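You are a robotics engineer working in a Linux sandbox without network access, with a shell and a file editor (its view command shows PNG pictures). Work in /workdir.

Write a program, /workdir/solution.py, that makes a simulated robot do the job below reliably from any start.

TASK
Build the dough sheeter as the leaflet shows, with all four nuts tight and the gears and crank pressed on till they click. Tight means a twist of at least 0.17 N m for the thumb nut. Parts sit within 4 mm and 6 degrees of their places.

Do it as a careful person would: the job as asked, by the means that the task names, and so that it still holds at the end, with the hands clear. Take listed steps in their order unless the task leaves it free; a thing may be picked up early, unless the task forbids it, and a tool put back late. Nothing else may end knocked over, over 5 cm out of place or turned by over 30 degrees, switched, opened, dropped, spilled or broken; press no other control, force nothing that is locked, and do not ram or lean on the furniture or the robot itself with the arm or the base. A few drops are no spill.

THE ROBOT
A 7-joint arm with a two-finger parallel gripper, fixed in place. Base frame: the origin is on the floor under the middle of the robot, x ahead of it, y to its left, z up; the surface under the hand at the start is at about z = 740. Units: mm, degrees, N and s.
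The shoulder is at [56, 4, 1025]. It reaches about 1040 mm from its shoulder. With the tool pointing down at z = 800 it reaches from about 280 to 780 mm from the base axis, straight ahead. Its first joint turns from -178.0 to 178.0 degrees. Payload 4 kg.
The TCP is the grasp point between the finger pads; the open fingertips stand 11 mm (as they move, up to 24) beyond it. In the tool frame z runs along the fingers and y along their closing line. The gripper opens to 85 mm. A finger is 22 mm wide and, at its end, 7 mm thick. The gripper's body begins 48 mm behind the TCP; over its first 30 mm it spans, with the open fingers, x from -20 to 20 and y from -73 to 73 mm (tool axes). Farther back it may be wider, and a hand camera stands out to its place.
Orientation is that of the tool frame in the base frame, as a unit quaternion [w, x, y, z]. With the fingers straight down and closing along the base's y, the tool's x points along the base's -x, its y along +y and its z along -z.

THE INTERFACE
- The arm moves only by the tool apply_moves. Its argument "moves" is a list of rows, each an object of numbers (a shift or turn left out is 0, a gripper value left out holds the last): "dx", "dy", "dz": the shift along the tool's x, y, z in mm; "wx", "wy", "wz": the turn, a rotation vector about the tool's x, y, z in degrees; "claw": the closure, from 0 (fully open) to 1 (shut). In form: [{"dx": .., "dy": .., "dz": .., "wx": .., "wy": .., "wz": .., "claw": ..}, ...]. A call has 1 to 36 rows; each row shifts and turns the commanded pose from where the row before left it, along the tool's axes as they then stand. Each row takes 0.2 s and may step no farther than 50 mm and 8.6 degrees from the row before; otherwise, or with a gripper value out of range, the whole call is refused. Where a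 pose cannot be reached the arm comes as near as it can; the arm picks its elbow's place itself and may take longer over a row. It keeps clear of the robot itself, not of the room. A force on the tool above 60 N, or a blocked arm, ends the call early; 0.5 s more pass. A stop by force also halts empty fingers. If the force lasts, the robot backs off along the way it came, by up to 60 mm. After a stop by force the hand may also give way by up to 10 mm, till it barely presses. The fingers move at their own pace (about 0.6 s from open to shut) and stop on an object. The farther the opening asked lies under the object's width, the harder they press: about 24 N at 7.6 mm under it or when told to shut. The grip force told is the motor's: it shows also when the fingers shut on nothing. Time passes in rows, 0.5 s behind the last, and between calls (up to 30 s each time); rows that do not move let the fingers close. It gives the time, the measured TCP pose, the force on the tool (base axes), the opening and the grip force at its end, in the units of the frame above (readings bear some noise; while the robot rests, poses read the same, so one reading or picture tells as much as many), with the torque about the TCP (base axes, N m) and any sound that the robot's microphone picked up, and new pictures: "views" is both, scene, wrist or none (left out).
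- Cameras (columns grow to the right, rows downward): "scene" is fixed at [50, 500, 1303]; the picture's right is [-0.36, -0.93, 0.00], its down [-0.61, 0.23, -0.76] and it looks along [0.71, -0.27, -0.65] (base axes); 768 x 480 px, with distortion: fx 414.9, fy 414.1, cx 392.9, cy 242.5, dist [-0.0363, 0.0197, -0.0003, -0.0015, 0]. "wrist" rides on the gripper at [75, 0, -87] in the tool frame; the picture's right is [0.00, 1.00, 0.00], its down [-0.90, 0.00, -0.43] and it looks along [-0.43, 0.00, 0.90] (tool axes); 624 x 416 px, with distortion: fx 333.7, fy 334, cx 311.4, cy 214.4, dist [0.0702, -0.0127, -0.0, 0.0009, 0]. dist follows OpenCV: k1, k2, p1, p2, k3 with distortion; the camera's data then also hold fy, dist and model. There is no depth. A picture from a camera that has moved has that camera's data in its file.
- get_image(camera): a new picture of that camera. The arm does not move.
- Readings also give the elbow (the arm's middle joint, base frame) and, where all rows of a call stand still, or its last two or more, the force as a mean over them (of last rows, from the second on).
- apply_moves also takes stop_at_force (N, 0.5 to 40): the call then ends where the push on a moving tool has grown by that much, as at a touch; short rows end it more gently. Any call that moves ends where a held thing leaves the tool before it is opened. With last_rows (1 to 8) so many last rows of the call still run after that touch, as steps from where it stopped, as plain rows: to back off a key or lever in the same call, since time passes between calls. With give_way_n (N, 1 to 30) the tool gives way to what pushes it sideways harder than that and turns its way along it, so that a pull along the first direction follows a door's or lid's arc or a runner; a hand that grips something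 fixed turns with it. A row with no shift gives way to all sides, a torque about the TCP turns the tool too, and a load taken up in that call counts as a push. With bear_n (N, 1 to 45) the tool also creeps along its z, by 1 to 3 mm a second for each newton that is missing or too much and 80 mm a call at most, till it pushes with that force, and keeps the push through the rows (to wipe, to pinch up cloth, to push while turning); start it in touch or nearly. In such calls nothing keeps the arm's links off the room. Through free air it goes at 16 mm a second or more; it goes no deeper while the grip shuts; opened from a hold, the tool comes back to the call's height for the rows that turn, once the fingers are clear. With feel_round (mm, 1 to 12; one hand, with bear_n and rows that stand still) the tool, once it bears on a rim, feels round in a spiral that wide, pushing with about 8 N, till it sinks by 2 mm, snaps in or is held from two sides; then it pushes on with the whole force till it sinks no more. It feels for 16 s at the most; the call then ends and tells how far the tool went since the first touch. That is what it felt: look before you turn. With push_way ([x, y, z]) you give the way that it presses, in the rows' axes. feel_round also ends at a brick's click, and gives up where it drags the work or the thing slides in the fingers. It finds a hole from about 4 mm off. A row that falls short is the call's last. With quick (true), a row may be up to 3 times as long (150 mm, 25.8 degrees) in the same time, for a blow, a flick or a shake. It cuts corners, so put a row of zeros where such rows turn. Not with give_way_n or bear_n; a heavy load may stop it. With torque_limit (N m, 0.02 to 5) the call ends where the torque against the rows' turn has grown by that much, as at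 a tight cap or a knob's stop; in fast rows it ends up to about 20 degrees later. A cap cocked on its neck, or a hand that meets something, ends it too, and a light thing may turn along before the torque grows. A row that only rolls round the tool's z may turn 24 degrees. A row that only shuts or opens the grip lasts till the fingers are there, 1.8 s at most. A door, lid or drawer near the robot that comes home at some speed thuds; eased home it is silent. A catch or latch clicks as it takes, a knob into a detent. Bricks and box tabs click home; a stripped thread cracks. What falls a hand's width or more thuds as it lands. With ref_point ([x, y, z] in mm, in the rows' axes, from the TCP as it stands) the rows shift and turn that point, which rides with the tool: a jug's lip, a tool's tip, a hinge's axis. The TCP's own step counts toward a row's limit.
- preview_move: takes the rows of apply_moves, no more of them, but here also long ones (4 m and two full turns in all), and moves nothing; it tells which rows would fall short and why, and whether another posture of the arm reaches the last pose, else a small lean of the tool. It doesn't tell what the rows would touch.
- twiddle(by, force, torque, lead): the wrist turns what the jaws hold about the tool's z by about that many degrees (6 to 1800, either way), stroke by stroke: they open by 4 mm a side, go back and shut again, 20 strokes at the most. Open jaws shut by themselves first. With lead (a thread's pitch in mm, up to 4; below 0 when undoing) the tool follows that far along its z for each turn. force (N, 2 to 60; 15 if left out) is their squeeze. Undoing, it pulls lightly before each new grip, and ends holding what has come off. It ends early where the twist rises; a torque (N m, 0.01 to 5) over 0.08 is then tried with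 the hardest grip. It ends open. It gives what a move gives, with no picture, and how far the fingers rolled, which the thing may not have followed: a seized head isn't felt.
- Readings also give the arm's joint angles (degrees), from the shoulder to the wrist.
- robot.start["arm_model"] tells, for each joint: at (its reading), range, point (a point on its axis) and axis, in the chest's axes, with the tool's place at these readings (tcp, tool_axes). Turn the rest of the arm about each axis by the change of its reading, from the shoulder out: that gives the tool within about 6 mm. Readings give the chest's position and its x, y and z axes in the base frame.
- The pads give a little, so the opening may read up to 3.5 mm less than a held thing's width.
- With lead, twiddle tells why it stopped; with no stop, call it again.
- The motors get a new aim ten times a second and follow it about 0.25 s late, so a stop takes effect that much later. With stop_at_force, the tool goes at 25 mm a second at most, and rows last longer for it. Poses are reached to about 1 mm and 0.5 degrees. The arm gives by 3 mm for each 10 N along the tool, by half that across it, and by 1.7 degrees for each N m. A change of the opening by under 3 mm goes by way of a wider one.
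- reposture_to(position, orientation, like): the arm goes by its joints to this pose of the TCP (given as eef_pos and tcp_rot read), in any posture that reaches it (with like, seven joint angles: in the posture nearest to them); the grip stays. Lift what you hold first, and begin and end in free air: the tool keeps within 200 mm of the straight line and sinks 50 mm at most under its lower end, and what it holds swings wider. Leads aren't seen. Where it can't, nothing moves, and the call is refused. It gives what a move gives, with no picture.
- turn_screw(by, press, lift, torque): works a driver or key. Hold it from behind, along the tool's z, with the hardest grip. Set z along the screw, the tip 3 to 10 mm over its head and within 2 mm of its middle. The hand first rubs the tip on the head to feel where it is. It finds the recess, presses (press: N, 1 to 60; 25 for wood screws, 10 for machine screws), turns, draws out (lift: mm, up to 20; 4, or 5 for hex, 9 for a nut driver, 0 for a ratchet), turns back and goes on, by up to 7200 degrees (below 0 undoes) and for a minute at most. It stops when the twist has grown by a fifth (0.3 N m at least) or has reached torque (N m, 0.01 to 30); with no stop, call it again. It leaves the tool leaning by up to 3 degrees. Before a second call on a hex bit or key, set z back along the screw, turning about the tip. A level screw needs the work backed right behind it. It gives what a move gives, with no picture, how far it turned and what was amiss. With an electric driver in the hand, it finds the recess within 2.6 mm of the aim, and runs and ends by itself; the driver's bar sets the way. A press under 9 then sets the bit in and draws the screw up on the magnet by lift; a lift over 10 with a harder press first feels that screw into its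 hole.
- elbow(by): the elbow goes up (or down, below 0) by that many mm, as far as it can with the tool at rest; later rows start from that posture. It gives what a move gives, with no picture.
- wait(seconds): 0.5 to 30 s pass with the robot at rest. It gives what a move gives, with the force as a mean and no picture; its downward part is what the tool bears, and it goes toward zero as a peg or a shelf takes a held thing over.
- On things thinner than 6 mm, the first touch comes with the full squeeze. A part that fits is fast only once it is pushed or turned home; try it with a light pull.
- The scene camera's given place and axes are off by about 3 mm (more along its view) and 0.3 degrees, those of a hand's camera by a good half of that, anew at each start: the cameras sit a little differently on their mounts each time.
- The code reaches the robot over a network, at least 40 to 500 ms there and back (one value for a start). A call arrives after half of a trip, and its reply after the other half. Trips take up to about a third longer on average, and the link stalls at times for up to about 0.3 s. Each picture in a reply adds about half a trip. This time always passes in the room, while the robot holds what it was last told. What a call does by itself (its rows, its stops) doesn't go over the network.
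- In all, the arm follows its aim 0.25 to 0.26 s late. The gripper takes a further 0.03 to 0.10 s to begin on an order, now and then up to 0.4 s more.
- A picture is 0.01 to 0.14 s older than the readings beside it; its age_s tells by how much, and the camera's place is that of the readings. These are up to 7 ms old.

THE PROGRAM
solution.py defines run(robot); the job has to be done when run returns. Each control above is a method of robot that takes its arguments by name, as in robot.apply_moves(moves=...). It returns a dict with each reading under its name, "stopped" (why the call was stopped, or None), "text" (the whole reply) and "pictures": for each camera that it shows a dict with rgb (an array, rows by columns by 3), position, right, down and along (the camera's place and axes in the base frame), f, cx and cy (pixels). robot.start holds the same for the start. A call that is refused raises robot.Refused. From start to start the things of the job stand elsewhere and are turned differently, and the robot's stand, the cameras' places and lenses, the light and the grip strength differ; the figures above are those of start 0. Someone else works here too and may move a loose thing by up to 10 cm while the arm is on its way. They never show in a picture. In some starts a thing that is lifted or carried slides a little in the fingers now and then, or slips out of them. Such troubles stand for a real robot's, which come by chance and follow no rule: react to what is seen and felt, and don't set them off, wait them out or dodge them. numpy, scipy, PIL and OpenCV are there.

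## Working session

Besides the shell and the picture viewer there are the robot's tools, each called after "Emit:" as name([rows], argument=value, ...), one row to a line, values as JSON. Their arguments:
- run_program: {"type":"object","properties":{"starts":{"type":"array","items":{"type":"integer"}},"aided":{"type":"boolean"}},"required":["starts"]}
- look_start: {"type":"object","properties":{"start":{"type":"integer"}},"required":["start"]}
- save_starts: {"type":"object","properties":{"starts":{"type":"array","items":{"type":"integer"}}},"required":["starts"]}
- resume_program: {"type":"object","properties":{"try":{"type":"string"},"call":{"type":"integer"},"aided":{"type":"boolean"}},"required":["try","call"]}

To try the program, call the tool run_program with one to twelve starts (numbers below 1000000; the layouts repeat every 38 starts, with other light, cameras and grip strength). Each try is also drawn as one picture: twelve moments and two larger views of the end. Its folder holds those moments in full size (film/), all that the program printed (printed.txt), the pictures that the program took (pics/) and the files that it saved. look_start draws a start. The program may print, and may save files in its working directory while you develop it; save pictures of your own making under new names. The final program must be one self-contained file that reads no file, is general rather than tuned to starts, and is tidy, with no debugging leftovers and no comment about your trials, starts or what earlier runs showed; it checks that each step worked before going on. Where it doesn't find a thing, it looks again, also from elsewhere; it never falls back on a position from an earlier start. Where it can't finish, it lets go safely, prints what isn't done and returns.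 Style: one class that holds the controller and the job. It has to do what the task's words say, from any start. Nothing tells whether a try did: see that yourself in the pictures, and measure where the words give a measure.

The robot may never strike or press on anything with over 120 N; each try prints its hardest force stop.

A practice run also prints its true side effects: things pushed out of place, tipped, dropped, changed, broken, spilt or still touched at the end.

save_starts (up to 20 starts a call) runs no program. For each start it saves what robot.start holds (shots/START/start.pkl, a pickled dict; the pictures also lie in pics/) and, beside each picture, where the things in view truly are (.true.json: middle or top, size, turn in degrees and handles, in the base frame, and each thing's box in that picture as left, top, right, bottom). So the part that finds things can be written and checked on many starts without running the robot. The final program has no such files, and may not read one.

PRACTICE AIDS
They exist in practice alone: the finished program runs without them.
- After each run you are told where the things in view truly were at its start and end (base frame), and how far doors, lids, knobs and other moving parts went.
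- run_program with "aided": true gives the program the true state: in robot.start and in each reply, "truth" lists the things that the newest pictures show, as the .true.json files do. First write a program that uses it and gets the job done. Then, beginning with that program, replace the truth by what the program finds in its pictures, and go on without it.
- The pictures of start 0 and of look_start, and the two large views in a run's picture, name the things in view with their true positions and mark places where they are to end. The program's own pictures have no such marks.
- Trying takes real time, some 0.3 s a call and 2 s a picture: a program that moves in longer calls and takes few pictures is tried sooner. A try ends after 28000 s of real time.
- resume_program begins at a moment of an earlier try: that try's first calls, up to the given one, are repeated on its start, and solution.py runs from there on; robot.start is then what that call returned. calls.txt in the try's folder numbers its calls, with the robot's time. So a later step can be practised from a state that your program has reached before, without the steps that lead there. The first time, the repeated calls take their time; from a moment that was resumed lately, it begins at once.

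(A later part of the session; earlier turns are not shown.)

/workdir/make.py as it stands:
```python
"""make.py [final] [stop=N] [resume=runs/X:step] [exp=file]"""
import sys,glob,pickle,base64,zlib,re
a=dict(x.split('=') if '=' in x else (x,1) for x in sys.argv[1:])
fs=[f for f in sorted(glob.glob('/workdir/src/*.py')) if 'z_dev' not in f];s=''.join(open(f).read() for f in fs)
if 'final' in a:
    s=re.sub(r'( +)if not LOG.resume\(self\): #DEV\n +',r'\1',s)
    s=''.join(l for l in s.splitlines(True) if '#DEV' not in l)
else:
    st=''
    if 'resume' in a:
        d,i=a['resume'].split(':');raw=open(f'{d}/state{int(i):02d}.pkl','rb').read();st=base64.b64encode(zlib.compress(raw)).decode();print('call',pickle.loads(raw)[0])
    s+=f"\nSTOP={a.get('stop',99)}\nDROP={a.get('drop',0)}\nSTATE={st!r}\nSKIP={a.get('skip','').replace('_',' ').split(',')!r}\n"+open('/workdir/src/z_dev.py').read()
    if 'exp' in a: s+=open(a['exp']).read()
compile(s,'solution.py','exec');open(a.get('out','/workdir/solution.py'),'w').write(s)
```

Emit:
run_program(starts=[53,54,56,57,59,60,61,62,64,66,69,71], aided=true)

```text
start 53: the program ran to its end; ended at 1313 s after 610 calls; force stops 0; side effects: none; picture: runs/024_start53/film.png
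truly, at the start (base frame, mm): sheeter base middle [552.0, 22.0, 821.0], turned -5.0 degrees; slotted cheek middle [558.0, 162.0, 800.0], turned -78.0 degrees; cap bar middle [340.0, 104.0, 748.0], turned -135.0 degrees; low bronze bearing middle [330.0, 5.0, 750.0], turned 120.0 degrees; gap block middle [389.0, 514.0, 761.0], turned -16.0 degrees; top bearing middle [445.0, 262.0, 757.0], turned 91.0 degrees; slotted cheek middle [607.0, 236.0, 800.0], turned -63.0 degrees; cap bar middle [319.0, 263.0, 748.0], turned -61.0 degrees; low bronze bearing middle [297.0, 572.0, 750.0], turned -169.0 degrees; gap block middle [321.0, 440.0, 761.0], turned -66.0 degrees; top bearing middle [337.0, 374.0, 757.0], turned -151.0 degrees; white roller middle [510.0, -238.0, 766.0], turned -180.0 degrees; steel roller middle [582.0, -245.0, 766.0], turned 180.0 degrees; feed bridge middle [344.0, -299.0, 785.0], turned 96.0 degrees; thumb nut middle [625.0, 438.0, 748.0], turned 159.0 degrees; thumb nut middle [455.0, 178.0, 748.0], turned -69.0 degrees
truly, at the end (base frame, mm): sheeter base middle [552.0, 22.0, 821.0], turned -5.0 degrees; slotted cheek middle [473.0, 57.0, 817.0], turned 175.0 degrees; cap bar middle [474.0, 57.0, 885.0], turned -5.0 degrees; low bronze bearing middle [473.0, 57.0, 789.0], turned 175.0 degrees; gap block middle [636.0, 43.0, 820.0], turned -5.0 degrees; top bearing middle [473.0, 57.0, 859.0], turned 175.0 degrees; slotted cheek middle [636.0, 44.0, 817.0], turned -5.0 degrees; cap bar middle [636.0, 44.0, 885.0], turned -5.0 degrees; low bronze bearing middle [636.0, 43.0, 789.0], turned 175.0 degrees; gap block middle [473.0, 57.0, 820.0], turned -5.0 degrees; top bearing middle [636.0, 44.0, 859.0], turned 175.0 degrees; white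 roller middle [561.0, 49.0, 799.0], turned 85.0 degrees; steel roller middle [569.0, 50.0, 842.0], turned -95.0 degrees; feed bridge middle [549.0, -15.0, 793.0], turned 175.0 degrees; thumb nut middle [625.0, 438.0, 748.0], turned 159.0 degrees; thumb nut middle [471.0, 28.0, 901.0], turned -136.0 degrees
step 20 real 1511 2:bronze bearing is not in its place; 3:bronze bearing is not in its place; 4:white roller is not in its place; 7:slid; 7:slid; 16:white gear is not in its place; 17:black gear is not in its place; 19:feed bridge is not in its place

start 54: the program ran to its end; ended at 1650 s after 776 calls; force stops 0; side effects: none; picture: runs/024_start54/film.png
truly, at the start (base frame, mm): sheeter base middle [414.0, 47.0, 821.0], turned 80.0 degrees; slotted cheek middle [583.0, 102.0, 800.0], turned -84.0 degrees; cap bar middle [459.0, 314.0, 748.0], turned 101.0 degrees; low bronze bearing middle [376.0, 331.0, 750.0], turned -90.0 degrees; gap block middle [705.0, 318.0, 761.0], turned -93.0 degrees; top bearing middle [278.0, 192.0, 757.0], turned 166.0 degrees; slotted cheek middle [565.0, 218.0, 800.0], turned -69.0 degrees; cap bar middle [660.0, 234.0, 748.0], turned -2.0 degrees; low bronze bearing middle [580.0, 341.0, 750.0], turned -41.0 degrees; gap block middle [732.0, 443.0, 761.0], turned 153.0 degrees; top bearing middle [261.0, -86.0, 757.0], turned 13.0 degrees; white roller middle [510.0, -288.0, 766.0], turned -180.0 degrees; steel roller middle [582.0, -295.0, 766.0], turned 180.0 degrees; feed bridge middle [353.0, -402.0, 785.0], turned -113.0 degrees; thumb nut middle [517.0, 364.0, 748.0], turned -76.0 degrees; thumb nut middle [484.0, 228.0, 748.0], turned -25.0 degrees
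truly, at the end (base frame, mm): sheeter base middle [414.0, 47.0, 821.0], turned 80.0 degrees; slotted cheek middle [371.0, -30.0, 817.0], turned -100.0 degrees; cap bar middle [372.0, -29.0, 885.0], turned 80.0 degrees; gap block middle [372.0, -30.0, 820.0], turned -100.0 degrees; top bearing middle [400.0, 132.0, 859.0], turned 80.0 degrees; slotted cheek middle [400.0, 132.0, 817.0], turned -100.0 degrees; cap bar middle [400.0, 132.0, 885.0], turned -100.0 degrees; gap block middle [400.0, 132.0, 820.0], turned 80.0 degrees; top bearing middle [371.0, -30.0, 859.0], turned 80.0 degrees; white roller middle [387.0, 57.0, 799.0], turned -10.0 degrees; steel roller middle [388.0, 65.0, 842.0], turned -10.0 degrees; feed bridge middle [451.0, 40.0, 793.0], turned -100.0 degrees; thumb nut middle [517.0, 364.0, 748.0], turned -76.0 degrees; thumb nut middle [401.0, -34.0, 901.0], turned -119.0 degrees; thumb nut middle [311.0, 424.0, 748.0], turned -7.0 degrees; thumb nut middle [327.0, 251.0, 751.0], turned -176.0 degrees
step 20 real 1792 ut; 4:white roller slipped out; 4:white roller is not in its place; 6:gap block slipped out; 7:steel roller is not in its place; 7:steel roller slipped out; 8:top bearing is not in its place; 8:top bearing slipped out; 12:thumb nut is not in its place; 17:black gear slipped out; 18:crank slipped out

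start 56: the program ran to its end; ended at 1585 s after 682 calls; force stops 0; side effects: none; picture: runs/024_start56/film.png
truly, at the start (base frame, mm): sheeter base middle [507.0, 129.0, 821.0], turned 136.0 degrees; slotted cheek middle [552.0, 307.0, 800.0], turned -98.0 degrees; cap bar middle [622.0, 523.0, 748.0], turned -131.0 degrees; low bronze bearing middle [340.0, 614.0, 750.0], turned -26.0 degrees; gap block middle [315.0, 241.0, 761.0], turned 148.0 degrees; top bearing middle [316.0, 367.0, 757.0], turned -128.0 degrees; slotted cheek middle [474.0, 423.0, 800.0], turned -99.0 degrees; cap bar middle [724.0, 501.0, 748.0], turned 35.0 degrees; low bronze bearing middle [378.0, 445.0, 750.0], turned -175.0 degrees; gap block middle [431.0, 478.0, 761.0], turned -86.0 degrees; top bearing middle [597.0, 393.0, 757.0], turned -151.0 degrees; white roller middle [510.0, -188.0, 766.0], turned -180.0 degrees; steel roller middle [582.0, -195.0, 766.0], turned 180.0 degrees; feed bridge middle [373.0, -201.0, 785.0], turned -144.0 degrees; thumb nut middle [390.0, 303.0, 748.0], turned -96.0 degrees; thumb nut middle [383.0, 368.0, 748.0], turned -166.0 degrees
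truly, at the end (base frame, mm): sheeter base middle [507.0, 129.0, 821.0], turned 136.0 degrees; slotted cheek middle [545.0, 52.0, 817.0], turned 136.0 degrees; cap bar middle [546.0, 52.0, 885.0], turned 135.0 degrees; low bronze bearing middle [429.0, 167.0, 789.0], turned -44.0 degrees; gap block middle [545.0, 51.0, 820.0], turned 136.0 degrees; top bearing middle [428.0, 167.0, 859.0], turned 135.0 degrees; slotted cheek middle [428.0, 167.0, 817.0], turned 136.0 degrees; cap bar middle [429.0, 166.0, 885.0], turned -44.0 degrees; gap block middle [428.0, 167.0, 820.0], turned -44.0 degrees; top bearing middle [545.0, 52.0, 859.0], turned 136.0 degrees; white roller middle [482.0, 114.0, 799.0], turned -134.0 degrees; steel roller middle [476.0, 120.0, 842.0], turned -134.0 degrees; feed bridge middle [374.0, -204.0, 785.0], turned -146.0 degrees; thumb nut middle [584.0, 125.0, 765.0], turned -132.0 degrees; thumb nut middle [383.0, 368.0, 748.0], turned -166.0 degrees; thumb nut middle [439.0, 554.0, 748.0], turned 98.0 degrees
Stopped, as there is no grip on the thumb nut. Not mounted: thumb nut, thumb nut, thumb nut, thumb nut, white gear, black gear, crank, feed bridge
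step 12 real 1625 not in its place; 4:white roller is not in its place; 4:white roller slipped out; 5:gap block slipped out; 6:gap block slipped out; 12:thumb nut is not in its place; 12:there is no grip on thumb nut; 12:there is no grip on thumb nut; 12:there is no grip on thumb nut; 12:there is no grip on thumb nut

start 57: the program ran to its end; ended at 2071 s after 829 calls; force stops 0; side effects: none; picture: runs/024_start57/film.png
truly, at the start (base frame, mm): sheeter base middle [547.0, 169.0, 821.0], turned 176.0 degrees; slotted cheek middle [557.0, 339.0, 800.0], turned -87.0 degrees; cap bar middle [734.0, 468.0, 748.0], turned 52.0 degrees; low bronze bearing middle [537.0, 590.0, 750.0], turned 143.0 degrees; gap block middle [353.0, 384.0, 761.0], turned 77.0 degrees; top bearing middle [329.0, 462.0, 757.0], turned 35.0 degrees; slotted cheek middle [520.0, 437.0, 800.0], turned -69.0 degrees; cap bar middle [427.0, 589.0, 748.0], turned 145.0 degrees; low bronze bearing middle [457.0, 314.0, 750.0], turned 116.0 degrees; gap block middle [370.0, 280.0, 761.0], turned -6.0 degrees; top bearing middle [404.0, 456.0, 757.0], turned 141.0 degrees; white roller middle [510.0, -138.0, 766.0], turned -180.0 degrees; steel roller middle [582.0, -145.0, 766.0], turned 180.0 degrees; feed bridge middle [351.0, -155.0, 785.0], turned -15.0 degrees; thumb nut middle [505.0, 495.0, 748.0], turned -104.0 degrees; thumb nut middle [261.0, 461.0, 748.0], turned 177.0 degrees
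truly, at the end (base frame, mm): sheeter base middle [547.0, 169.0, 821.0], turned 176.0 degrees; slotted cheek middle [627.0, 134.0, 817.0], turned 176.0 degrees; cap bar middle [626.0, 134.0, 885.0], turned -4.0 degrees; gap block middle [627.0, 134.0, 820.0], turned 176.0 degrees; top bearing middle [463.0, 147.0, 859.0], turned -4.0 degrees; slotted cheek middle [463.0, 147.0, 817.0], turned 176.0 degrees; cap bar middle [463.0, 147.0, 885.0], turned 176.0 degrees; low bronze bearing middle [627.0, 134.0, 789.0], turned 176.0 degrees; gap block middle [463.0, 147.0, 820.0], turned -4.0 degrees; top bearing middle [627.0, 134.0, 859.0], turned 176.0 degrees; white roller middle [539.0, 141.0, 799.0], turned -94.0 degrees; steel roller middle [531.0, 141.0, 842.0], turned -94.0 degrees; feed bridge middle [550.0, 206.0, 793.0], turned 176.0 degrees; thumb nut middle [500.0, 492.0, 748.0], turned -107.0 degrees; thumb nut middle [261.0, 461.0, 748.0], turned 177.0 degrees; thumb nut middle [648.0, 576.0, 748.0], turned -143.0 degrees
step 20 real 2050 7:steel roller is not in its place; 9:top bearing is not in its place; 10:cap bar is not in its place; 11:cap bar is not in its place; 12:thumb nut is not in its place; 12:there is no grip on thumb nut; 12:there is no grip on thumb nut; 17:black gear is not in its place; 18:crank is not where it was

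start 59: the program ran to its end; ended at 1433 s after 594 calls; force stops 0; side effects: none; picture: runs/024_start59/film.png
truly, at the start (base frame, mm): sheeter base middle [401.0, 132.0, 821.0], turned -93.0 degrees; slotted cheek middle [419.0, 295.0, 800.0], turned -126.0 degrees; cap bar middle [500.0, 664.0, 748.0], turned -93.0 degrees; low bronze bearing middle [234.0, 241.0, 750.0], turned 141.0 degrees; gap block middle [329.0, 483.0, 761.0], turned 12.0 degrees; top bearing middle [269.0, 695.0, 757.0], turned -113.0 degrees; slotted cheek middle [524.0, 376.0, 800.0], turned -98.0 degrees; cap bar middle [535.0, 575.0, 748.0], turned -126.0 degrees; low bronze bearing middle [446.0, 450.0, 750.0], turned 37.0 degrees; gap block middle [373.0, 385.0, 761.0], turned -72.0 degrees; top bearing middle [544.0, 227.0, 757.0], turned -135.0 degrees; white roller middle [460.0, -138.0, 766.0], turned -180.0 degrees; steel roller middle [532.0, -145.0, 766.0], turned 180.0 degrees; feed bridge middle [330.0, -202.0, 785.0], turned -169.0 degrees; thumb nut middle [495.0, 319.0, 748.0], turned 94.0 degrees; thumb nut middle [643.0, 513.0, 748.0], turned 21.0 degrees
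truly, at the end (base frame, mm): sheeter base middle [401.0, 132.0, 821.0], turned -93.0 degrees; slotted cheek middle [435.0, 212.0, 817.0], turned -93.0 degrees; cap bar middle [426.0, 49.0, 885.0], turned 87.0 degrees; low bronze bearing middle [435.0, 212.0, 789.0], turned 87.0 degrees; gap block middle [426.0, 49.0, 820.0], turned 87.0 degrees; top bearing middle [426.0, 49.0, 859.0], turned -93.0 degrees; slotted cheek middle [426.0, 49.0, 817.0], turned -93.0 degrees; cap bar middle [435.0, 213.0, 885.0], turned -94.0 degrees; low bronze bearing middle [426.0, 49.0, 789.0], turned -93.0 degrees; gap block middle [435.0, 212.0, 820.0], turned -93.0 degrees; top bearing middle [435.0, 212.0, 859.0], turned -93.0 degrees; white roller middle [429.0, 124.0, 799.0], turned -3.0 degrees; steel roller middle [430.0, 116.0, 842.0], turned 177.0 degrees; feed bridge middle [364.0, 135.0, 793.0], turned -93.0 degrees; thumb nut middle [404.0, 214.0, 901.0], turned 56.0 degrees; thumb nut middle [643.0, 513.0, 748.0], turned 21.0 degrees
step 20 real 1628 3:bronze bearing slipped out; 6:gap block slipped out; 8:top bearing is not in its place; 11:fingers missed cap bar; 12:slid; 19:feed bridge is not in its place; 19:feed bridge slipped out

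start 60: the program ran to its end; ended at 1322 s after 558 calls; force stops 0; side effects: none; picture: runs/024_start60/film.png
truly, at the start (base frame, mm): sheeter base middle [525.0, 101.0, 821.0], turned 158.0 degrees; slotted cheek middle [461.0, 341.0, 800.0], turned -112.0 degrees; cap bar middle [435.0, 497.0, 748.0], turned 73.0 degrees; low bronze bearing middle [344.0, 347.0, 750.0], turned -4.0 degrees; gap block middle [342.0, 236.0, 761.0], turned -161.0 degrees; top bearing middle [266.0, 130.0, 757.0], turned 172.0 degrees; slotted cheek middle [511.0, 258.0, 800.0], turned -96.0 degrees; cap bar middle [755.0, 388.0, 748.0], turned -168.0 degrees; low bronze bearing middle [408.0, 273.0, 750.0], turned -163.0 degrees; gap block middle [439.0, 432.0, 761.0], turned 51.0 degrees; top bearing middle [316.0, 430.0, 757.0], turned 81.0 degrees; white roller middle [510.0, -188.0, 766.0], turned -180.0 degrees; steel roller middle [582.0, -195.0, 766.0], turned 180.0 degrees; feed bridge middle [379.0, -235.0, 785.0], turned 47.0 degrees; thumb nut middle [578.0, 341.0, 748.0], turned 26.0 degrees; thumb nut middle [402.0, 637.0, 748.0], turned 28.0 degrees
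truly, at the end (base frame, mm): sheeter base middle [525.0, 101.0, 821.0], turned 158.0 degrees; slotted cheek middle [439.0, 104.0, 817.0], turned 158.0 degrees; cap bar middle [438.0, 105.0, 885.0], turned 159.0 degrees; low bronze bearing middle [439.0, 104.0, 789.0], turned -22.0 degrees; gap block middle [591.0, 43.0, 820.0], turned 158.0 degrees; top bearing middle [591.0, 43.0, 859.0], turned 158.0 degrees; slotted cheek middle [591.0, 43.0, 817.0], turned 158.0 degrees; cap bar middle [591.0, 43.0, 885.0], turned 158.0 degrees; low bronze bearing middle [591.0, 43.0, 789.0], turned 158.0 degrees; gap block middle [438.0, 104.0, 820.0], turned 158.0 degrees; top bearing middle [439.0, 104.0, 859.0], turned 158.0 degrees; white roller middle [508.0, 77.0, 799.0], turned -112.0 degrees; steel roller middle [501.0, 78.0, 842.0], turned 68.0 degrees; feed bridge middle [539.0, 135.0, 793.0], turned 158.0 degrees; thumb nut middle [602.0, 72.0, 901.0], turned -46.0 degrees; thumb nut middle [402.0, 637.0, 748.0], turned 28.0 degrees
step 20 real 1553 12:thumb nut is not in its place; 12:there is no grip on thumb nut; 12:there is no grip on thumb nut; 16:white gear is not in its place

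start 61: the program ran to its end; ended at 2 s after 2 calls; force stops 0; side effects: none; picture: runs/024_start61/film.png
truly, at the start (base frame, mm): sheeter base middle [448.0, 118.0, 821.0], turned -6.0 degrees; slotted cheek middle [479.0, 244.0, 800.0], turned -93.0 degrees; cap bar middle [585.0, 526.0, 748.0], turned -6.0 degrees; low bronze bearing middle [354.0, 422.0, 750.0], turned -50.0 degrees; gap block middle [317.0, 273.0, 761.0], turned 149.0 degrees; top bearing middle [438.0, 667.0, 757.0], turned -148.0 degrees; slotted cheek middle [538.0, 377.0, 800.0], turned -80.0 degrees; cap bar middle [491.0, 594.0, 748.0], turned 67.0 degrees; low bronze bearing middle [445.0, 333.0, 750.0], turned -61.0 degrees; gap block middle [299.0, 343.0, 761.0], turned 60.0 degrees; top bearing middle [265.0, 218.0, 757.0], turned -86.0 degrees; white roller middle [460.0, -138.0, 766.0], turned -180.0 degrees; steel roller middle [532.0, -145.0, 766.0], turned 180.0 degrees; feed bridge middle [286.0, -232.0, 785.0], turned -26.0 degrees; thumb nut middle [296.0, 450.0, 748.0], turned 166.0 degrees; thumb nut middle [478.0, 505.0, 748.0], turned 176.0 degrees
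truly, at the end (base frame, mm): sheeter base middle [448.0, 118.0, 821.0], turned -6.0 degrees; slotted cheek middle [479.0, 244.0, 800.0], turned -93.0 degrees; cap bar middle [585.0, 526.0, 748.0], turned -6.0 degrees; low bronze bearing middle [354.0, 422.0, 750.0], turned -50.0 degrees; gap block middle [317.0, 273.0, 761.0], turned 149.0 degrees; top bearing middle [438.0, 667.0, 757.0], turned -148.0 degrees; slotted cheek middle [538.0, 377.0, 800.0], turned -80.0 degrees; cap bar middle [491.0, 594.0, 748.0], turned 67.0 degrees; low bronze bearing middle [445.0, 333.0, 750.0], turned -61.0 degrees; gap block middle [299.0, 343.0, 761.0], turned 60.0 degrees; top bearing middle [265.0, 218.0, 757.0], turned -86.0 degrees; white roller middle [460.0, -138.0, 766.0], turned -180.0 degrees; steel roller middle [532.0, -145.0, 766.0], turned 180.0 degrees; feed bridge middle [286.0, -232.0, 785.0], turned -26.0 degrees; thumb nut middle [296.0, 450.0, 748.0], turned 166.0 degrees; thumb nut middle [478.0, 505.0, 748.0], turned 176.0 degrees
Stopped, as it found no way there; nothing moved. Not mounted: cheek, cheek, bronze bearing, bronze bearing, white roller, gap block, gap block, steel roller, top bearing, top bearing, cap bar, cap bar, thumb nut, thumb nut, thumb nut, thumb nut, white gear, black gear, crank, feed bridge
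step -1 real 1

start 62: the program ran to its end; ended at 1118 s after 513 calls; force stops 0; side effects: none; picture: runs/024_start62/film.png
truly, at the start (base frame, mm): sheeter base middle [456.0, 143.0, 821.0], turned 17.0 degrees; slotted cheek middle [528.0, 297.0, 800.0], turned -115.0 degrees; cap bar middle [444.0, 412.0, 748.0], turned -170.0 degrees; low bronze bearing middle [367.0, 506.0, 750.0], turned 153.0 degrees; gap block middle [647.0, 106.0, 761.0], turned 161.0 degrees; top bearing middle [523.0, 406.0, 757.0], turned -80.0 degrees; slotted cheek middle [675.0, 300.0, 800.0], turned -77.0 degrees; cap bar middle [479.0, 630.0, 748.0], turned 3.0 degrees; low bronze bearing middle [589.0, 596.0, 750.0], turned 58.0 degrees; gap block middle [426.0, 320.0, 761.0], turned 153.0 degrees; top bearing middle [356.0, 569.0, 757.0], turned -179.0 degrees; white roller middle [560.0, -188.0, 766.0], turned -180.0 degrees; steel roller middle [632.0, -195.0, 766.0], turned 180.0 degrees; feed bridge middle [441.0, -278.0, 785.0], turned 64.0 degrees; thumb nut middle [364.0, 333.0, 748.0], turned -11.0 degrees; thumb nut middle [415.0, 592.0, 748.0], turned -31.0 degrees
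truly, at the end (base frame, mm): sheeter base middle [456.0, 143.0, 821.0], turned 17.0 degrees; slotted cheek middle [369.0, 146.0, 817.0], turned -163.0 degrees; cap bar middle [369.0, 146.0, 885.0], turned -163.0 degrees; low bronze bearing middle [368.0, 146.0, 789.0], turned -163.0 degrees; gap block middle [526.0, 195.0, 820.0], turned -163.0 degrees; top bearing middle [368.0, 146.0, 859.0], turned 17.0 degrees; slotted cheek middle [526.0, 195.0, 817.0], turned -162.0 degrees; cap bar middle [525.0, 195.0, 885.0], turned 17.0 degrees; low bronze bearing middle [525.0, 195.0, 789.0], turned 17.0 degrees; gap block middle [368.0, 146.0, 820.0], turned -163.0 degrees; top bearing middle [526.0, 195.0, 859.0], turned -163.0 degrees; white roller middle [453.0, 172.0, 799.0], turned 107.0 degrees; steel roller middle [460.0, 175.0, 842.0], turned -73.0 degrees; feed bridge middle [467.0, 107.0, 793.0], turned 17.0 degrees; thumb nut middle [378.0, 117.0, 901.0], turned -85.0 degrees; thumb nut middle [415.0, 592.0, 748.0], turned -31.0 degrees
step 20 real 1388 12:thumb nut is not in its place; 18:crank is not in its place; 19:short 12.5

start 64: the program ran to its end; ended at 3200 s after 1351 calls; force stops 0; side effects: none; picture: runs/024_start64/film.png
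truly, at the start (base frame, mm): sheeter base middle [590.0, 60.0, 821.0], turned -10.0 degrees; slotted cheek middle [722.0, 250.0, 800.0], turned -93.0 degrees; cap bar middle [504.0, 497.0, 748.0], turned 172.0 degrees; low bronze bearing middle [392.0, 332.0, 750.0], turned 58.0 degrees; gap block middle [555.0, 430.0, 761.0], turned 170.0 degrees; top bearing middle [562.0, 549.0, 757.0], turned 71.0 degrees; slotted cheek middle [657.0, 322.0, 800.0], turned -80.0 degrees; cap bar middle [444.0, 457.0, 748.0], turned 3.0 degrees; low bronze bearing middle [419.0, 36.0, 750.0], turned -56.0 degrees; gap block middle [387.0, 191.0, 761.0], turned 20.0 degrees; top bearing middle [640.0, 493.0, 757.0], turned -84.0 degrees; white roller middle [610.0, -238.0, 766.0], turned -180.0 degrees; steel roller middle [682.0, -245.0, 766.0], turned 180.0 degrees; feed bridge middle [450.0, -369.0, 785.0], turned 95.0 degrees; thumb nut middle [388.0, 423.0, 748.0], turned 166.0 degrees; thumb nut middle [568.0, 333.0, 748.0], turned 2.0 degrees
truly, at the end (base frame, mm): sheeter base middle [546.0, 66.0, 821.0], turned -9.0 degrees; slotted cheek middle [469.0, 107.0, 817.0], turned 171.0 degrees; cap bar middle [632.0, 82.0, 885.0], turned 171.0 degrees; gap block middle [631.0, 81.0, 820.0], turned 171.0 degrees; top bearing middle [631.0, 81.0, 859.0], turned 171.0 degrees; slotted cheek middle [631.0, 81.0, 817.0], turned -9.0 degrees; cap bar middle [534.0, 255.0, 748.0], turned 104.0 degrees; low bronze bearing middle [469.0, 107.0, 789.0], turned -9.0 degrees; gap block middle [469.0, 107.0, 820.0], turned -9.0 degrees; top bearing middle [469.0, 107.0, 859.0], turned -9.0 degrees; white roller middle [540.0, 95.0, 799.0], turned -99.0 degrees; steel roller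 middle [564.0, 91.0, 842.0], turned -99.0 degrees; feed bridge middle [450.0, -369.0, 785.0], turned 95.0 degrees; thumb nut middle [388.0, 423.0, 748.0], turned 166.0 degrees; thumb nut middle [568.0, 331.0, 748.0], turned 3.0 degrees; thumb nut middle [576.0, 484.0, 748.0], turned -81.0 degrees
Stopped, as the white gear does not go in. Not mounted: thumb nut, thumb nut, thumb nut, white gear, black gear, crank, feed bridge
step 16 real 3349 uck; 16:stuck; 16:stuck; 16:stuck; 16:white gear does not go in; 16:stuck; 16:stuck; 16:stuck; 16:stuck; 16:white gear does not go in; 16:white gear slipped out; 16:stuck; 16:stuck; 16:stuck; 16:stuck; 16:white gear does not go in; 16:stuck; 16:stuck; 16:stuck; 16:stuck; 16:white gear does not go in

start 66: the program ran to its end; ended at 1579 s after 709 calls; force stops 1, the hardest at 74 N; side effects: sh nut3 on the floor; picture: runs/024_start66/film.png
truly, at the start (base frame, mm): sheeter base middle [459.0, 138.0, 821.0], turned 137.0 degrees; slotted cheek middle [552.0, 310.0, 800.0], turned -97.0 degrees; cap bar middle [538.0, 469.0, 748.0], turned 172.0 degrees; low bronze bearing middle [414.0, 332.0, 750.0], turned -73.0 degrees; gap block middle [371.0, 381.0, 761.0], turned 93.0 degrees; top bearing middle [288.0, 460.0, 757.0], turned -114.0 degrees; slotted cheek middle [570.0, 359.0, 800.0], turned -78.0 degrees; cap bar middle [710.0, 503.0, 748.0], turned 60.0 degrees; low bronze bearing middle [359.0, 439.0, 750.0], turned 93.0 degrees; gap block middle [411.0, 649.0, 761.0], turned -171.0 degrees; top bearing middle [467.0, 452.0, 757.0], turned 152.0 degrees; white roller middle [510.0, -188.0, 766.0], turned -180.0 degrees; steel roller middle [582.0, -195.0, 766.0], turned 180.0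 degrees; feed bridge middle [406.0, -252.0, 785.0], turned 71.0 degrees; thumb nut middle [293.0, 362.0, 748.0], turned -51.0 degrees; thumb nut middle [487.0, 365.0, 748.0], turned -68.0 degrees
truly, at the end (base frame, mm): sheeter base middle [459.0, 138.0, 821.0], turned 137.0 degrees; slotted cheek middle [499.0, 62.0, 817.0], turned 137.0 degrees; cap bar middle [500.0, 62.0, 885.0], turned 137.0 degrees; gap block middle [500.0, 62.0, 820.0], turned 137.0 degrees; top bearing middle [379.0, 173.0, 859.0], turned -43.0 degrees; slotted cheek middle [380.0, 173.0, 817.0], turned 137.0 degrees; cap bar middle [379.0, 173.0, 885.0], turned 136.0 degrees; low bronze bearing middle [380.0, 173.0, 789.0], turned 137.0 degrees; gap block middle [379.0, 173.0, 820.0], turned 137.0 degrees; top bearing middle [499.0, 61.0, 859.0], turned 137.0 degrees; white roller middle [435.0, 122.0, 799.0], turned -133.0 degrees; steel roller middle [428.0, 127.0, 842.0], turned 47.0 degrees; feed bridge middle [484.0, 165.0, 793.0], turned 137.0 degrees; thumb nut middle [293.0, 362.0, 748.0], turned -51.0 degrees; thumb nut middle [520.0, 84.0, 901.0], turned -137.0 degrees; thumb nut middle [420.0, 568.0, 748.0], turned -130.0 degrees
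step 20 real 1797 ze bearing is not in its place; 6:slid; 9:top bearing is not in its place; 9:top bearing slipped out; 12:thumb nut is not in its place; 12:there is no grip on thumb nut; 12:there is no grip on thumb nut; 16:white gear is not in its place; 17:black gear slipped out; 19:feed bridge is not in its place

start 69: the program ran to its end; ended at 1698 s after 651 calls; force stops 0; side effects: none; picture: runs/024_start69/film.png
truly, at the start (base frame, mm): sheeter base middle [494.0, 225.0, 821.0], turned -132.0 degrees; slotted cheek middle [384.0, 406.0, 800.0], turned -39.0 degrees; cap bar middle [436.0, 648.0, 748.0], turned 50.0 degrees; low bronze bearing middle [153.0, 618.0, 750.0], turned -59.0 degrees; gap block middle [345.0, 753.0, 761.0], turned 96.0 degrees; top bearing middle [598.0, 407.0, 757.0], turned -33.0 degrees; slotted cheek middle [358.0, 510.0, 800.0], turned -32.0 degrees; cap bar middle [467.0, 498.0, 748.0], turned -103.0 degrees; low bronze bearing middle [228.0, 476.0, 750.0], turned -97.0 degrees; gap block middle [379.0, 313.0, 761.0], turned -4.0 degrees; top bearing middle [355.0, 135.0, 757.0], turned 145.0 degrees; white roller middle [741.0, 51.0, 766.0], turned -135.0 degrees; steel roller middle [796.0, 97.0, 766.0], turned -135.0 degrees; feed bridge middle [666.0, -69.0, 785.0], turned 147.0 degrees; thumb nut middle [229.0, 398.0, 748.0], turned -149.0 degrees; thumb nut middle [303.0, 202.0, 748.0], turned 151.0 degrees
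truly, at the end (base frame, mm): sheeter base middle [494.0, 225.0, 821.0], turned -132.0 degrees; slotted cheek middle [570.0, 268.0, 817.0], turned 48.0 degrees; cap bar middle [431.0, 558.0, 748.0], turned 73.0 degrees; gap block middle [462.0, 145.0, 820.0], turned 49.0 degrees; top bearing middle [570.0, 268.0, 859.0], turned -131.0 degrees; slotted cheek middle [462.0, 144.0, 817.0], turned -131.0 degrees; cap bar middle [462.0, 144.0, 885.0], turned -131.0 degrees; low bronze bearing middle [570.0, 268.0, 789.0], turned -132.0 degrees; gap block middle [570.0, 268.0, 820.0], turned -131.0 degrees; top bearing middle [461.0, 144.0, 859.0], turned 49.0 degrees; white roller middle [511.0, 202.0, 799.0], turned -41.0 degrees; steel roller middle [507.0, 195.0, 842.0], turned 139.0 degrees; feed bridge middle [467.0, 250.0, 793.0], turned 48.0 degrees; thumb nut middle [229.0, 398.0, 748.0], turned -149.0 degrees; thumb nut middle [547.0, 288.0, 901.0], turned 136.0 degrees; thumb nut middle [350.0, 614.0, 748.0], turned 31.0 degrees
step 20 real 1780 0:stuck; 0:slid; 1:slid; 2:bronze bearing slipped out; 2:fingers missed bronze bearing; 3:bronze bearing slipped out; 5:slid; 11:cap bar slipped out; 16:white gear is not in its place; 19:feed bridge is not in its place; 19:slid

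start 71: the program ran to its end; ended at 1368 s after 622 calls; force stops 0; side effects: none; picture: runs/024_start71/film.png
truly, at the start (base frame, mm): sheeter base middle [629.0, 86.0, 821.0], turned 87.0 degrees; slotted cheek middle [734.0, 276.0, 800.0], turned -119.0 degrees; cap bar middle [697.0, 640.0, 748.0], turned 123.0 degrees; low bronze bearing middle [506.0, 374.0, 750.0], turned -11.0 degrees; gap block middle [433.0, 300.0, 761.0], turned 165.0 degrees; top bearing middle [458.0, 170.0, 757.0], turned 122.0 degrees; slotted cheek middle [589.0, 303.0, 800.0], turned -74.0 degrees; cap bar middle [668.0, 362.0, 748.0], turned 102.0 degrees; low bronze bearing middle [471.0, 37.0, 750.0], turned -18.0 degrees; gap block middle [487.0, 690.0, 761.0], turned -57.0 degrees; top bearing middle [392.0, 213.0, 757.0], turned 166.0 degrees; white roller middle [610.0, -188.0, 766.0], turned -180.0 degrees; steel roller middle [681.0, -195.0, 766.0], turned 180.0 degrees; feed bridge middle [494.0, -274.0, 785.0], turned 138.0 degrees; thumb nut middle [472.0, 241.0, 748.0], turned 38.0 degrees; thumb nut middle [537.0, 461.0, 748.0], turned -138.0 degrees
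truly, at the end (base frame, mm): sheeter base middle [629.0, 86.0, 821.0], turned 87.0 degrees; slotted cheek middle [604.0, 169.0, 817.0], turned 88.0 degrees; cap bar middle [604.0, 169.0, 885.0], turned 88.0 degrees; gap block middle [597.0, 5.0, 820.0], turned -92.0 degrees; top bearing middle [597.0, 5.0, 859.0], turned 88.0 degrees; slotted cheek middle [597.0, 5.0, 817.0], turned -92.0 degrees; cap bar middle [597.0, 5.0, 885.0], turned 88.0 degrees; gap block middle [604.0, 170.0, 820.0], turned -92.0 degrees; top bearing middle [604.0, 169.0, 859.0], turned 88.0 degrees; white roller middle [601.0, 93.0, 799.0], turned 178.0 degrees; steel roller middle [601.0, 101.0, 842.0], turned -2.0 degrees; feed bridge middle [666.0, 85.0, 793.0], turned 87.0 degrees; thumb nut middle [456.0, 240.0, 751.0], turned 38.0 degrees; thumb nut middle [537.0, 461.0, 748.0], turned -138.0 degrees; thumb nut middle [627.0, 4.0, 901.0], turned 15.0 degrees; thumb nut middle [494.0, 563.0, 748.0], turned -42.0 degrees
step 20 real 1516 1:cheek is not in its place; 2:fingers missed bronze bearing; 2:bronze bearing is not in its place; 5:gap block is not where it was; 7:slid; 10:cap bar is not in its place; 11:cap bar slipped out; 17:slid; 19:feed bridge is not in its place
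```

```bash
cd /workdir; python3 make.py
seg(){ awk "/STEP $2 /{f=1} /STEP $(($2+1)) /{f=0} f" runs/024_start$1/log.txt; }; seg 69 10 | grep -v " mv " | cut -c1-170; seg 64 10 | grep -v " mv " | cut -c1-170 | head -20;  seg 64 11 | grep -v " mv " | cut -c1-170 | head -12; seg 64 4 | grep -v " mv " | cut -c1-190
```

```text
[358 836s 828r] STEP 10 cap bar
[360 842s 833r] again cap bar [ 0.41 -0.2 ] -0.07 merit [0.92 0.92]
[360 842s 833r] grasp cap bar [ 50.7  643.61  51.7    0.    -0.   -64.01] opening 33.7 [ 0.  0. 19.]
[366 854s 843r] TESTDROP 7 18
[371 865s 853r] base [ 0.12 -0.03] -0.05 found 0.69 of 980
[371 865s 853r] check cap bar 1.5 found 0.48 0.48 of 113
[619 1419s 1358r] STEP 10 cap bar
[621 1426s 1363r] again cap bar [ 0.78 -0.18] 0.05 merit [0.84 0.84]
[621 1426s 1363r] grasp cap bar [ 49.91 596.59  51.6    0.    -0.    43.13] opening 33.7 [ 0.  0. 19.]
[627 1436s 1370r] TESTDROP 19 27
[632 1448s 1381r] base [0.18 0.38] 0.09 found 0.60 of 991
[632 1448s 1381r] check cap bar 1.8 found 0.57 0.57 of 112
[632 1448s 1381r] STEP 11 cap bar
[634 1454s 1386r] again cap bar [ 0.46 -0.51] -0.14 merit [0.82 0.82]
[634 1454s 1386r] grasp cap bar [ 48.19 665.4   51.6   -0.    -0.    33.73] opening 33.7 [ 0.  0. 19.]
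[640 1466s 1395r] TROUBLE the cap bar slipped out
[644 1476s 1402r] truth cap bar:[523.0, 427.0, 748.0]:y176.0:t0 cap bar:[536.0, 256.0, 748.0]:y104.0:t180
[644 1476s 1403r] found cap bar:[523. 427. 748.]:[-0.  0.  1.]:0.78
[648 1487s 1411r] found cap bar:[523. 427. 748.]:[-0.  0.  1.]:0.70
[648 1487s 1411r] truth
[650 1491s 1414r] again cap bar [ 0.07 -0.11] 0.02 merit [0.83 0.83]
[650 1491s 1414r] grasp cap bar [ 42.66 629.26  51.6    0.    -0.    43.81] opening 33.7 [ 0.  0. 19.]
[657 1506s 1429r] in hand [-0.26  0.33  0.05] [ 0.    0.03 -0.06] found 0.66
[657 1506s 1429r]   wide [-0.56  0.3   0.62] [ 0.01 -0.2  -0.08] found 0.64 merit 0.64
[142 335s 353r] STEP 4 white roller
[145 346s 362r] again white roller [-0.46 -0.36] 0.16 merit [0.68 0.44]
[145 346s 362r] grasp white roller [-22.75 595.55  63.78   0.     0.   -67.29] opening 56 [-0.    0.   13.18]
[150 356s 370r] TESTDROP 8 27
[155 369s 381r] base [-0.15  0.15] -0.13 found 0.51 of 806
[155 369s 381r] check white roller -1.0 found 0.18 0.00 of 139
[157 373s 384r] base [-0.16  0.13] 0.01 found 0.51 of 1623
[157 373s 384r] check white roller 0.4 found 0.15 0.00 of 288
[157 373s 384r] TROUBLE the white roller is not in its place
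[161 383s 391r] truth white roller:[547.0, -105.0, 760.0]:y44.0:t90
[161 383s 392r] truth white roller:[547.0, -105.0, 760.0]:y44.0:t90
[185 424s 431r] truth white roller:[547.0, -105.0, 760.0]:y44.0:t90
[185 424s 433r] truth white roller:[547.0, -105.0, 760.0]:y44.0:t90
[191 446s 448r] base [ 0.38 -0.08] 0.06 found 0.62 of 2645
[191 446s 448r] truth white roller:[547.0, -105.0, 760.0]:y44.0:t90
[191 446s 449r] found white roller:[ 542. -100.  766.]:[ 0. -0.  1.]:0.43
[195 457s 458r] truth white roller:[547.0, -105.0, 760.0]:y44.0:t90
[195 457s 459r] found white roller:[ 542. -100.  766.]:[ 0. -0.  1.]:0.43
[203 480s 476r] elbow [53.2, 35.9, -23.8, 78.1, -19.7, 55.5, 118.2] [210.6, 192.3, 1367.2]
[219 505s 501r] truth white roller:[547.0, -105.0, 760.0]:y44.0:t90
[219 505s 504r] found white roller:[ 541. -100.  766.]:[-0.  0.  1.]:0.33
[223 518s 518r] found white roller:[541. -99. 760.]:[-0.01 -0.4   0.92]:0.38
[223 518s 518r] truth
[225 529s 524r] again white roller [ 0.54 -0.17] -0.23 merit [0.62 0.31]
[225 529s 524r] grasp white roller [-25.17 410.74  34.61  21.97  -8.72 159.34] opening 56 [20.    0.   17.18]
[231 540s 530r] TROUBLE the fingers missed the white roller
[232 542s 531r] elbow [-11.4, 29.2, 27.0, 113.5, -52.1, 48.0, -152.0] [264.5, -46.5, 1391.6]
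[237 559s 543r] truth white roller:[547.0, -105.0, 760.0]:y44.0:t90
[237 559s 545r] truth white roller:[547.0, -105.0, 760.0]:y44.0:t90
[261 601s 582r] truth white roller:[547.0, -105.0, 760.0]:y44.0:t90
[261 601s 583r] truth white roller:[547.0, -105.0, 760.0]:y44.0:t90
[267 621s 598r] base [0.01 0.18] 0.05 found 0.62 of 2644
[267 621s 598r] truth white roller:[547.0, -105.0, 760.0]:y44.0:t90
[267 621s 599r] truth white roller:[547.0, -105.0, 760.0]:y44.0:t90
[271 638s 611r] elbow [56.6, 34.9, -17.7, 79.0, -24.2, 55.9, 121.7] [195.9, 198.2, 1374.9]
[287 662s 633r] truth white roller:[547.0, -105.0, 760.0]:y44.0:t90
[287 662s 639r] truth white roller:[547.0, -105.0, 760.0]:y44.0:t90
[293 684s 656r] base [-0.03 -0.15] -0.06 found 0.61 of 2613
[293 684s 656r] truth white roller:[547.0, -105.0, 760.0]:y44.0:t90
[293 684s 658r] truth white roller:[547.0, -105.0, 760.0]:y44.0:t90
[293 684s 660r] TROUBLE no white roller is in sight
[294 690s 662r] elbow [19.8, 29.8, 31.5, 74.5, -15.2, 79.6, -101.1] [259.7, 68.4, 1387.2]
[298 699s 670r] truth white roller:[547.0, -105.0, 760.0]:y44.0:t90
[298 699s 674r] found white roller:[ 540. -101.  766.]:[0. 0. 1.]:0.39
[302 710s 683r] truth white roller:[547.0, -105.0, 760.0]:y44.0:t90
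[302 710s 684r] found white roller:[ 540. -101.  766.]:[0. 0. 1.]:0.39
[306 720s 693r] found white roller:[540. -99. 761.]:[-0.01 -0.38  0.93]:0.38
[308 728s 699r] again white roller [ 0.78 -0.47] 0.11 merit [0.68 0.44]
[308 728s 699r] grasp white roller [ -0.34 523.62  41.79 -19.89   4.99 136.22] opening 56 [-17.02   0.    16.92]
[315 747s 716r] in hand [-0.45  0.27  0.  ] [ 0.01 -0.08  0.59] found 0.40
[315 747s 716r]   wide [ 1.16  0.62 -1.96] [-0.03 -3.19 -0.06] found 0.81 merit 0.78
[315 747s 716r]   wide [ 1.28  0.62 -2.01] [-0.02 -3.23 -0.06] found 0.81 merit 0.78
[315 747s 716r] TROUBLE slid
[316 747s 717r] in hand [-0.07  0.01 -0.03] [-0.    0.01 -0.01] found 0.81
[316 747s 717r]   wide [ 0.19  0.01 -0.16] [-0.   -0.06 -0.02] found 0.81 merit 0.80
[316 747s 717r]   wide [ 0.19  0.01 -0.16] [-0.   -0.06 -0.02] found 0.81 merit 0.80
[316 747s 717r] base [-0.53 -0.61] -0.26 found 0.58 of 138
[316 747s 717r] host bronze bearing [0. 0. 0.] [0. 0. 0.] found 0.00 of 0
[320 754s 723r] entered -7.2272107525945835
[322 757s 727r] seated 1.394447930497809 [0.73 0.59 1.39]
[326 762s 731r] base [-0.03  0.44] 0.16 found 0.59 of 641
[326 762s 731r] check white roller 0.5 found 0.77 0.77 of 121
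```

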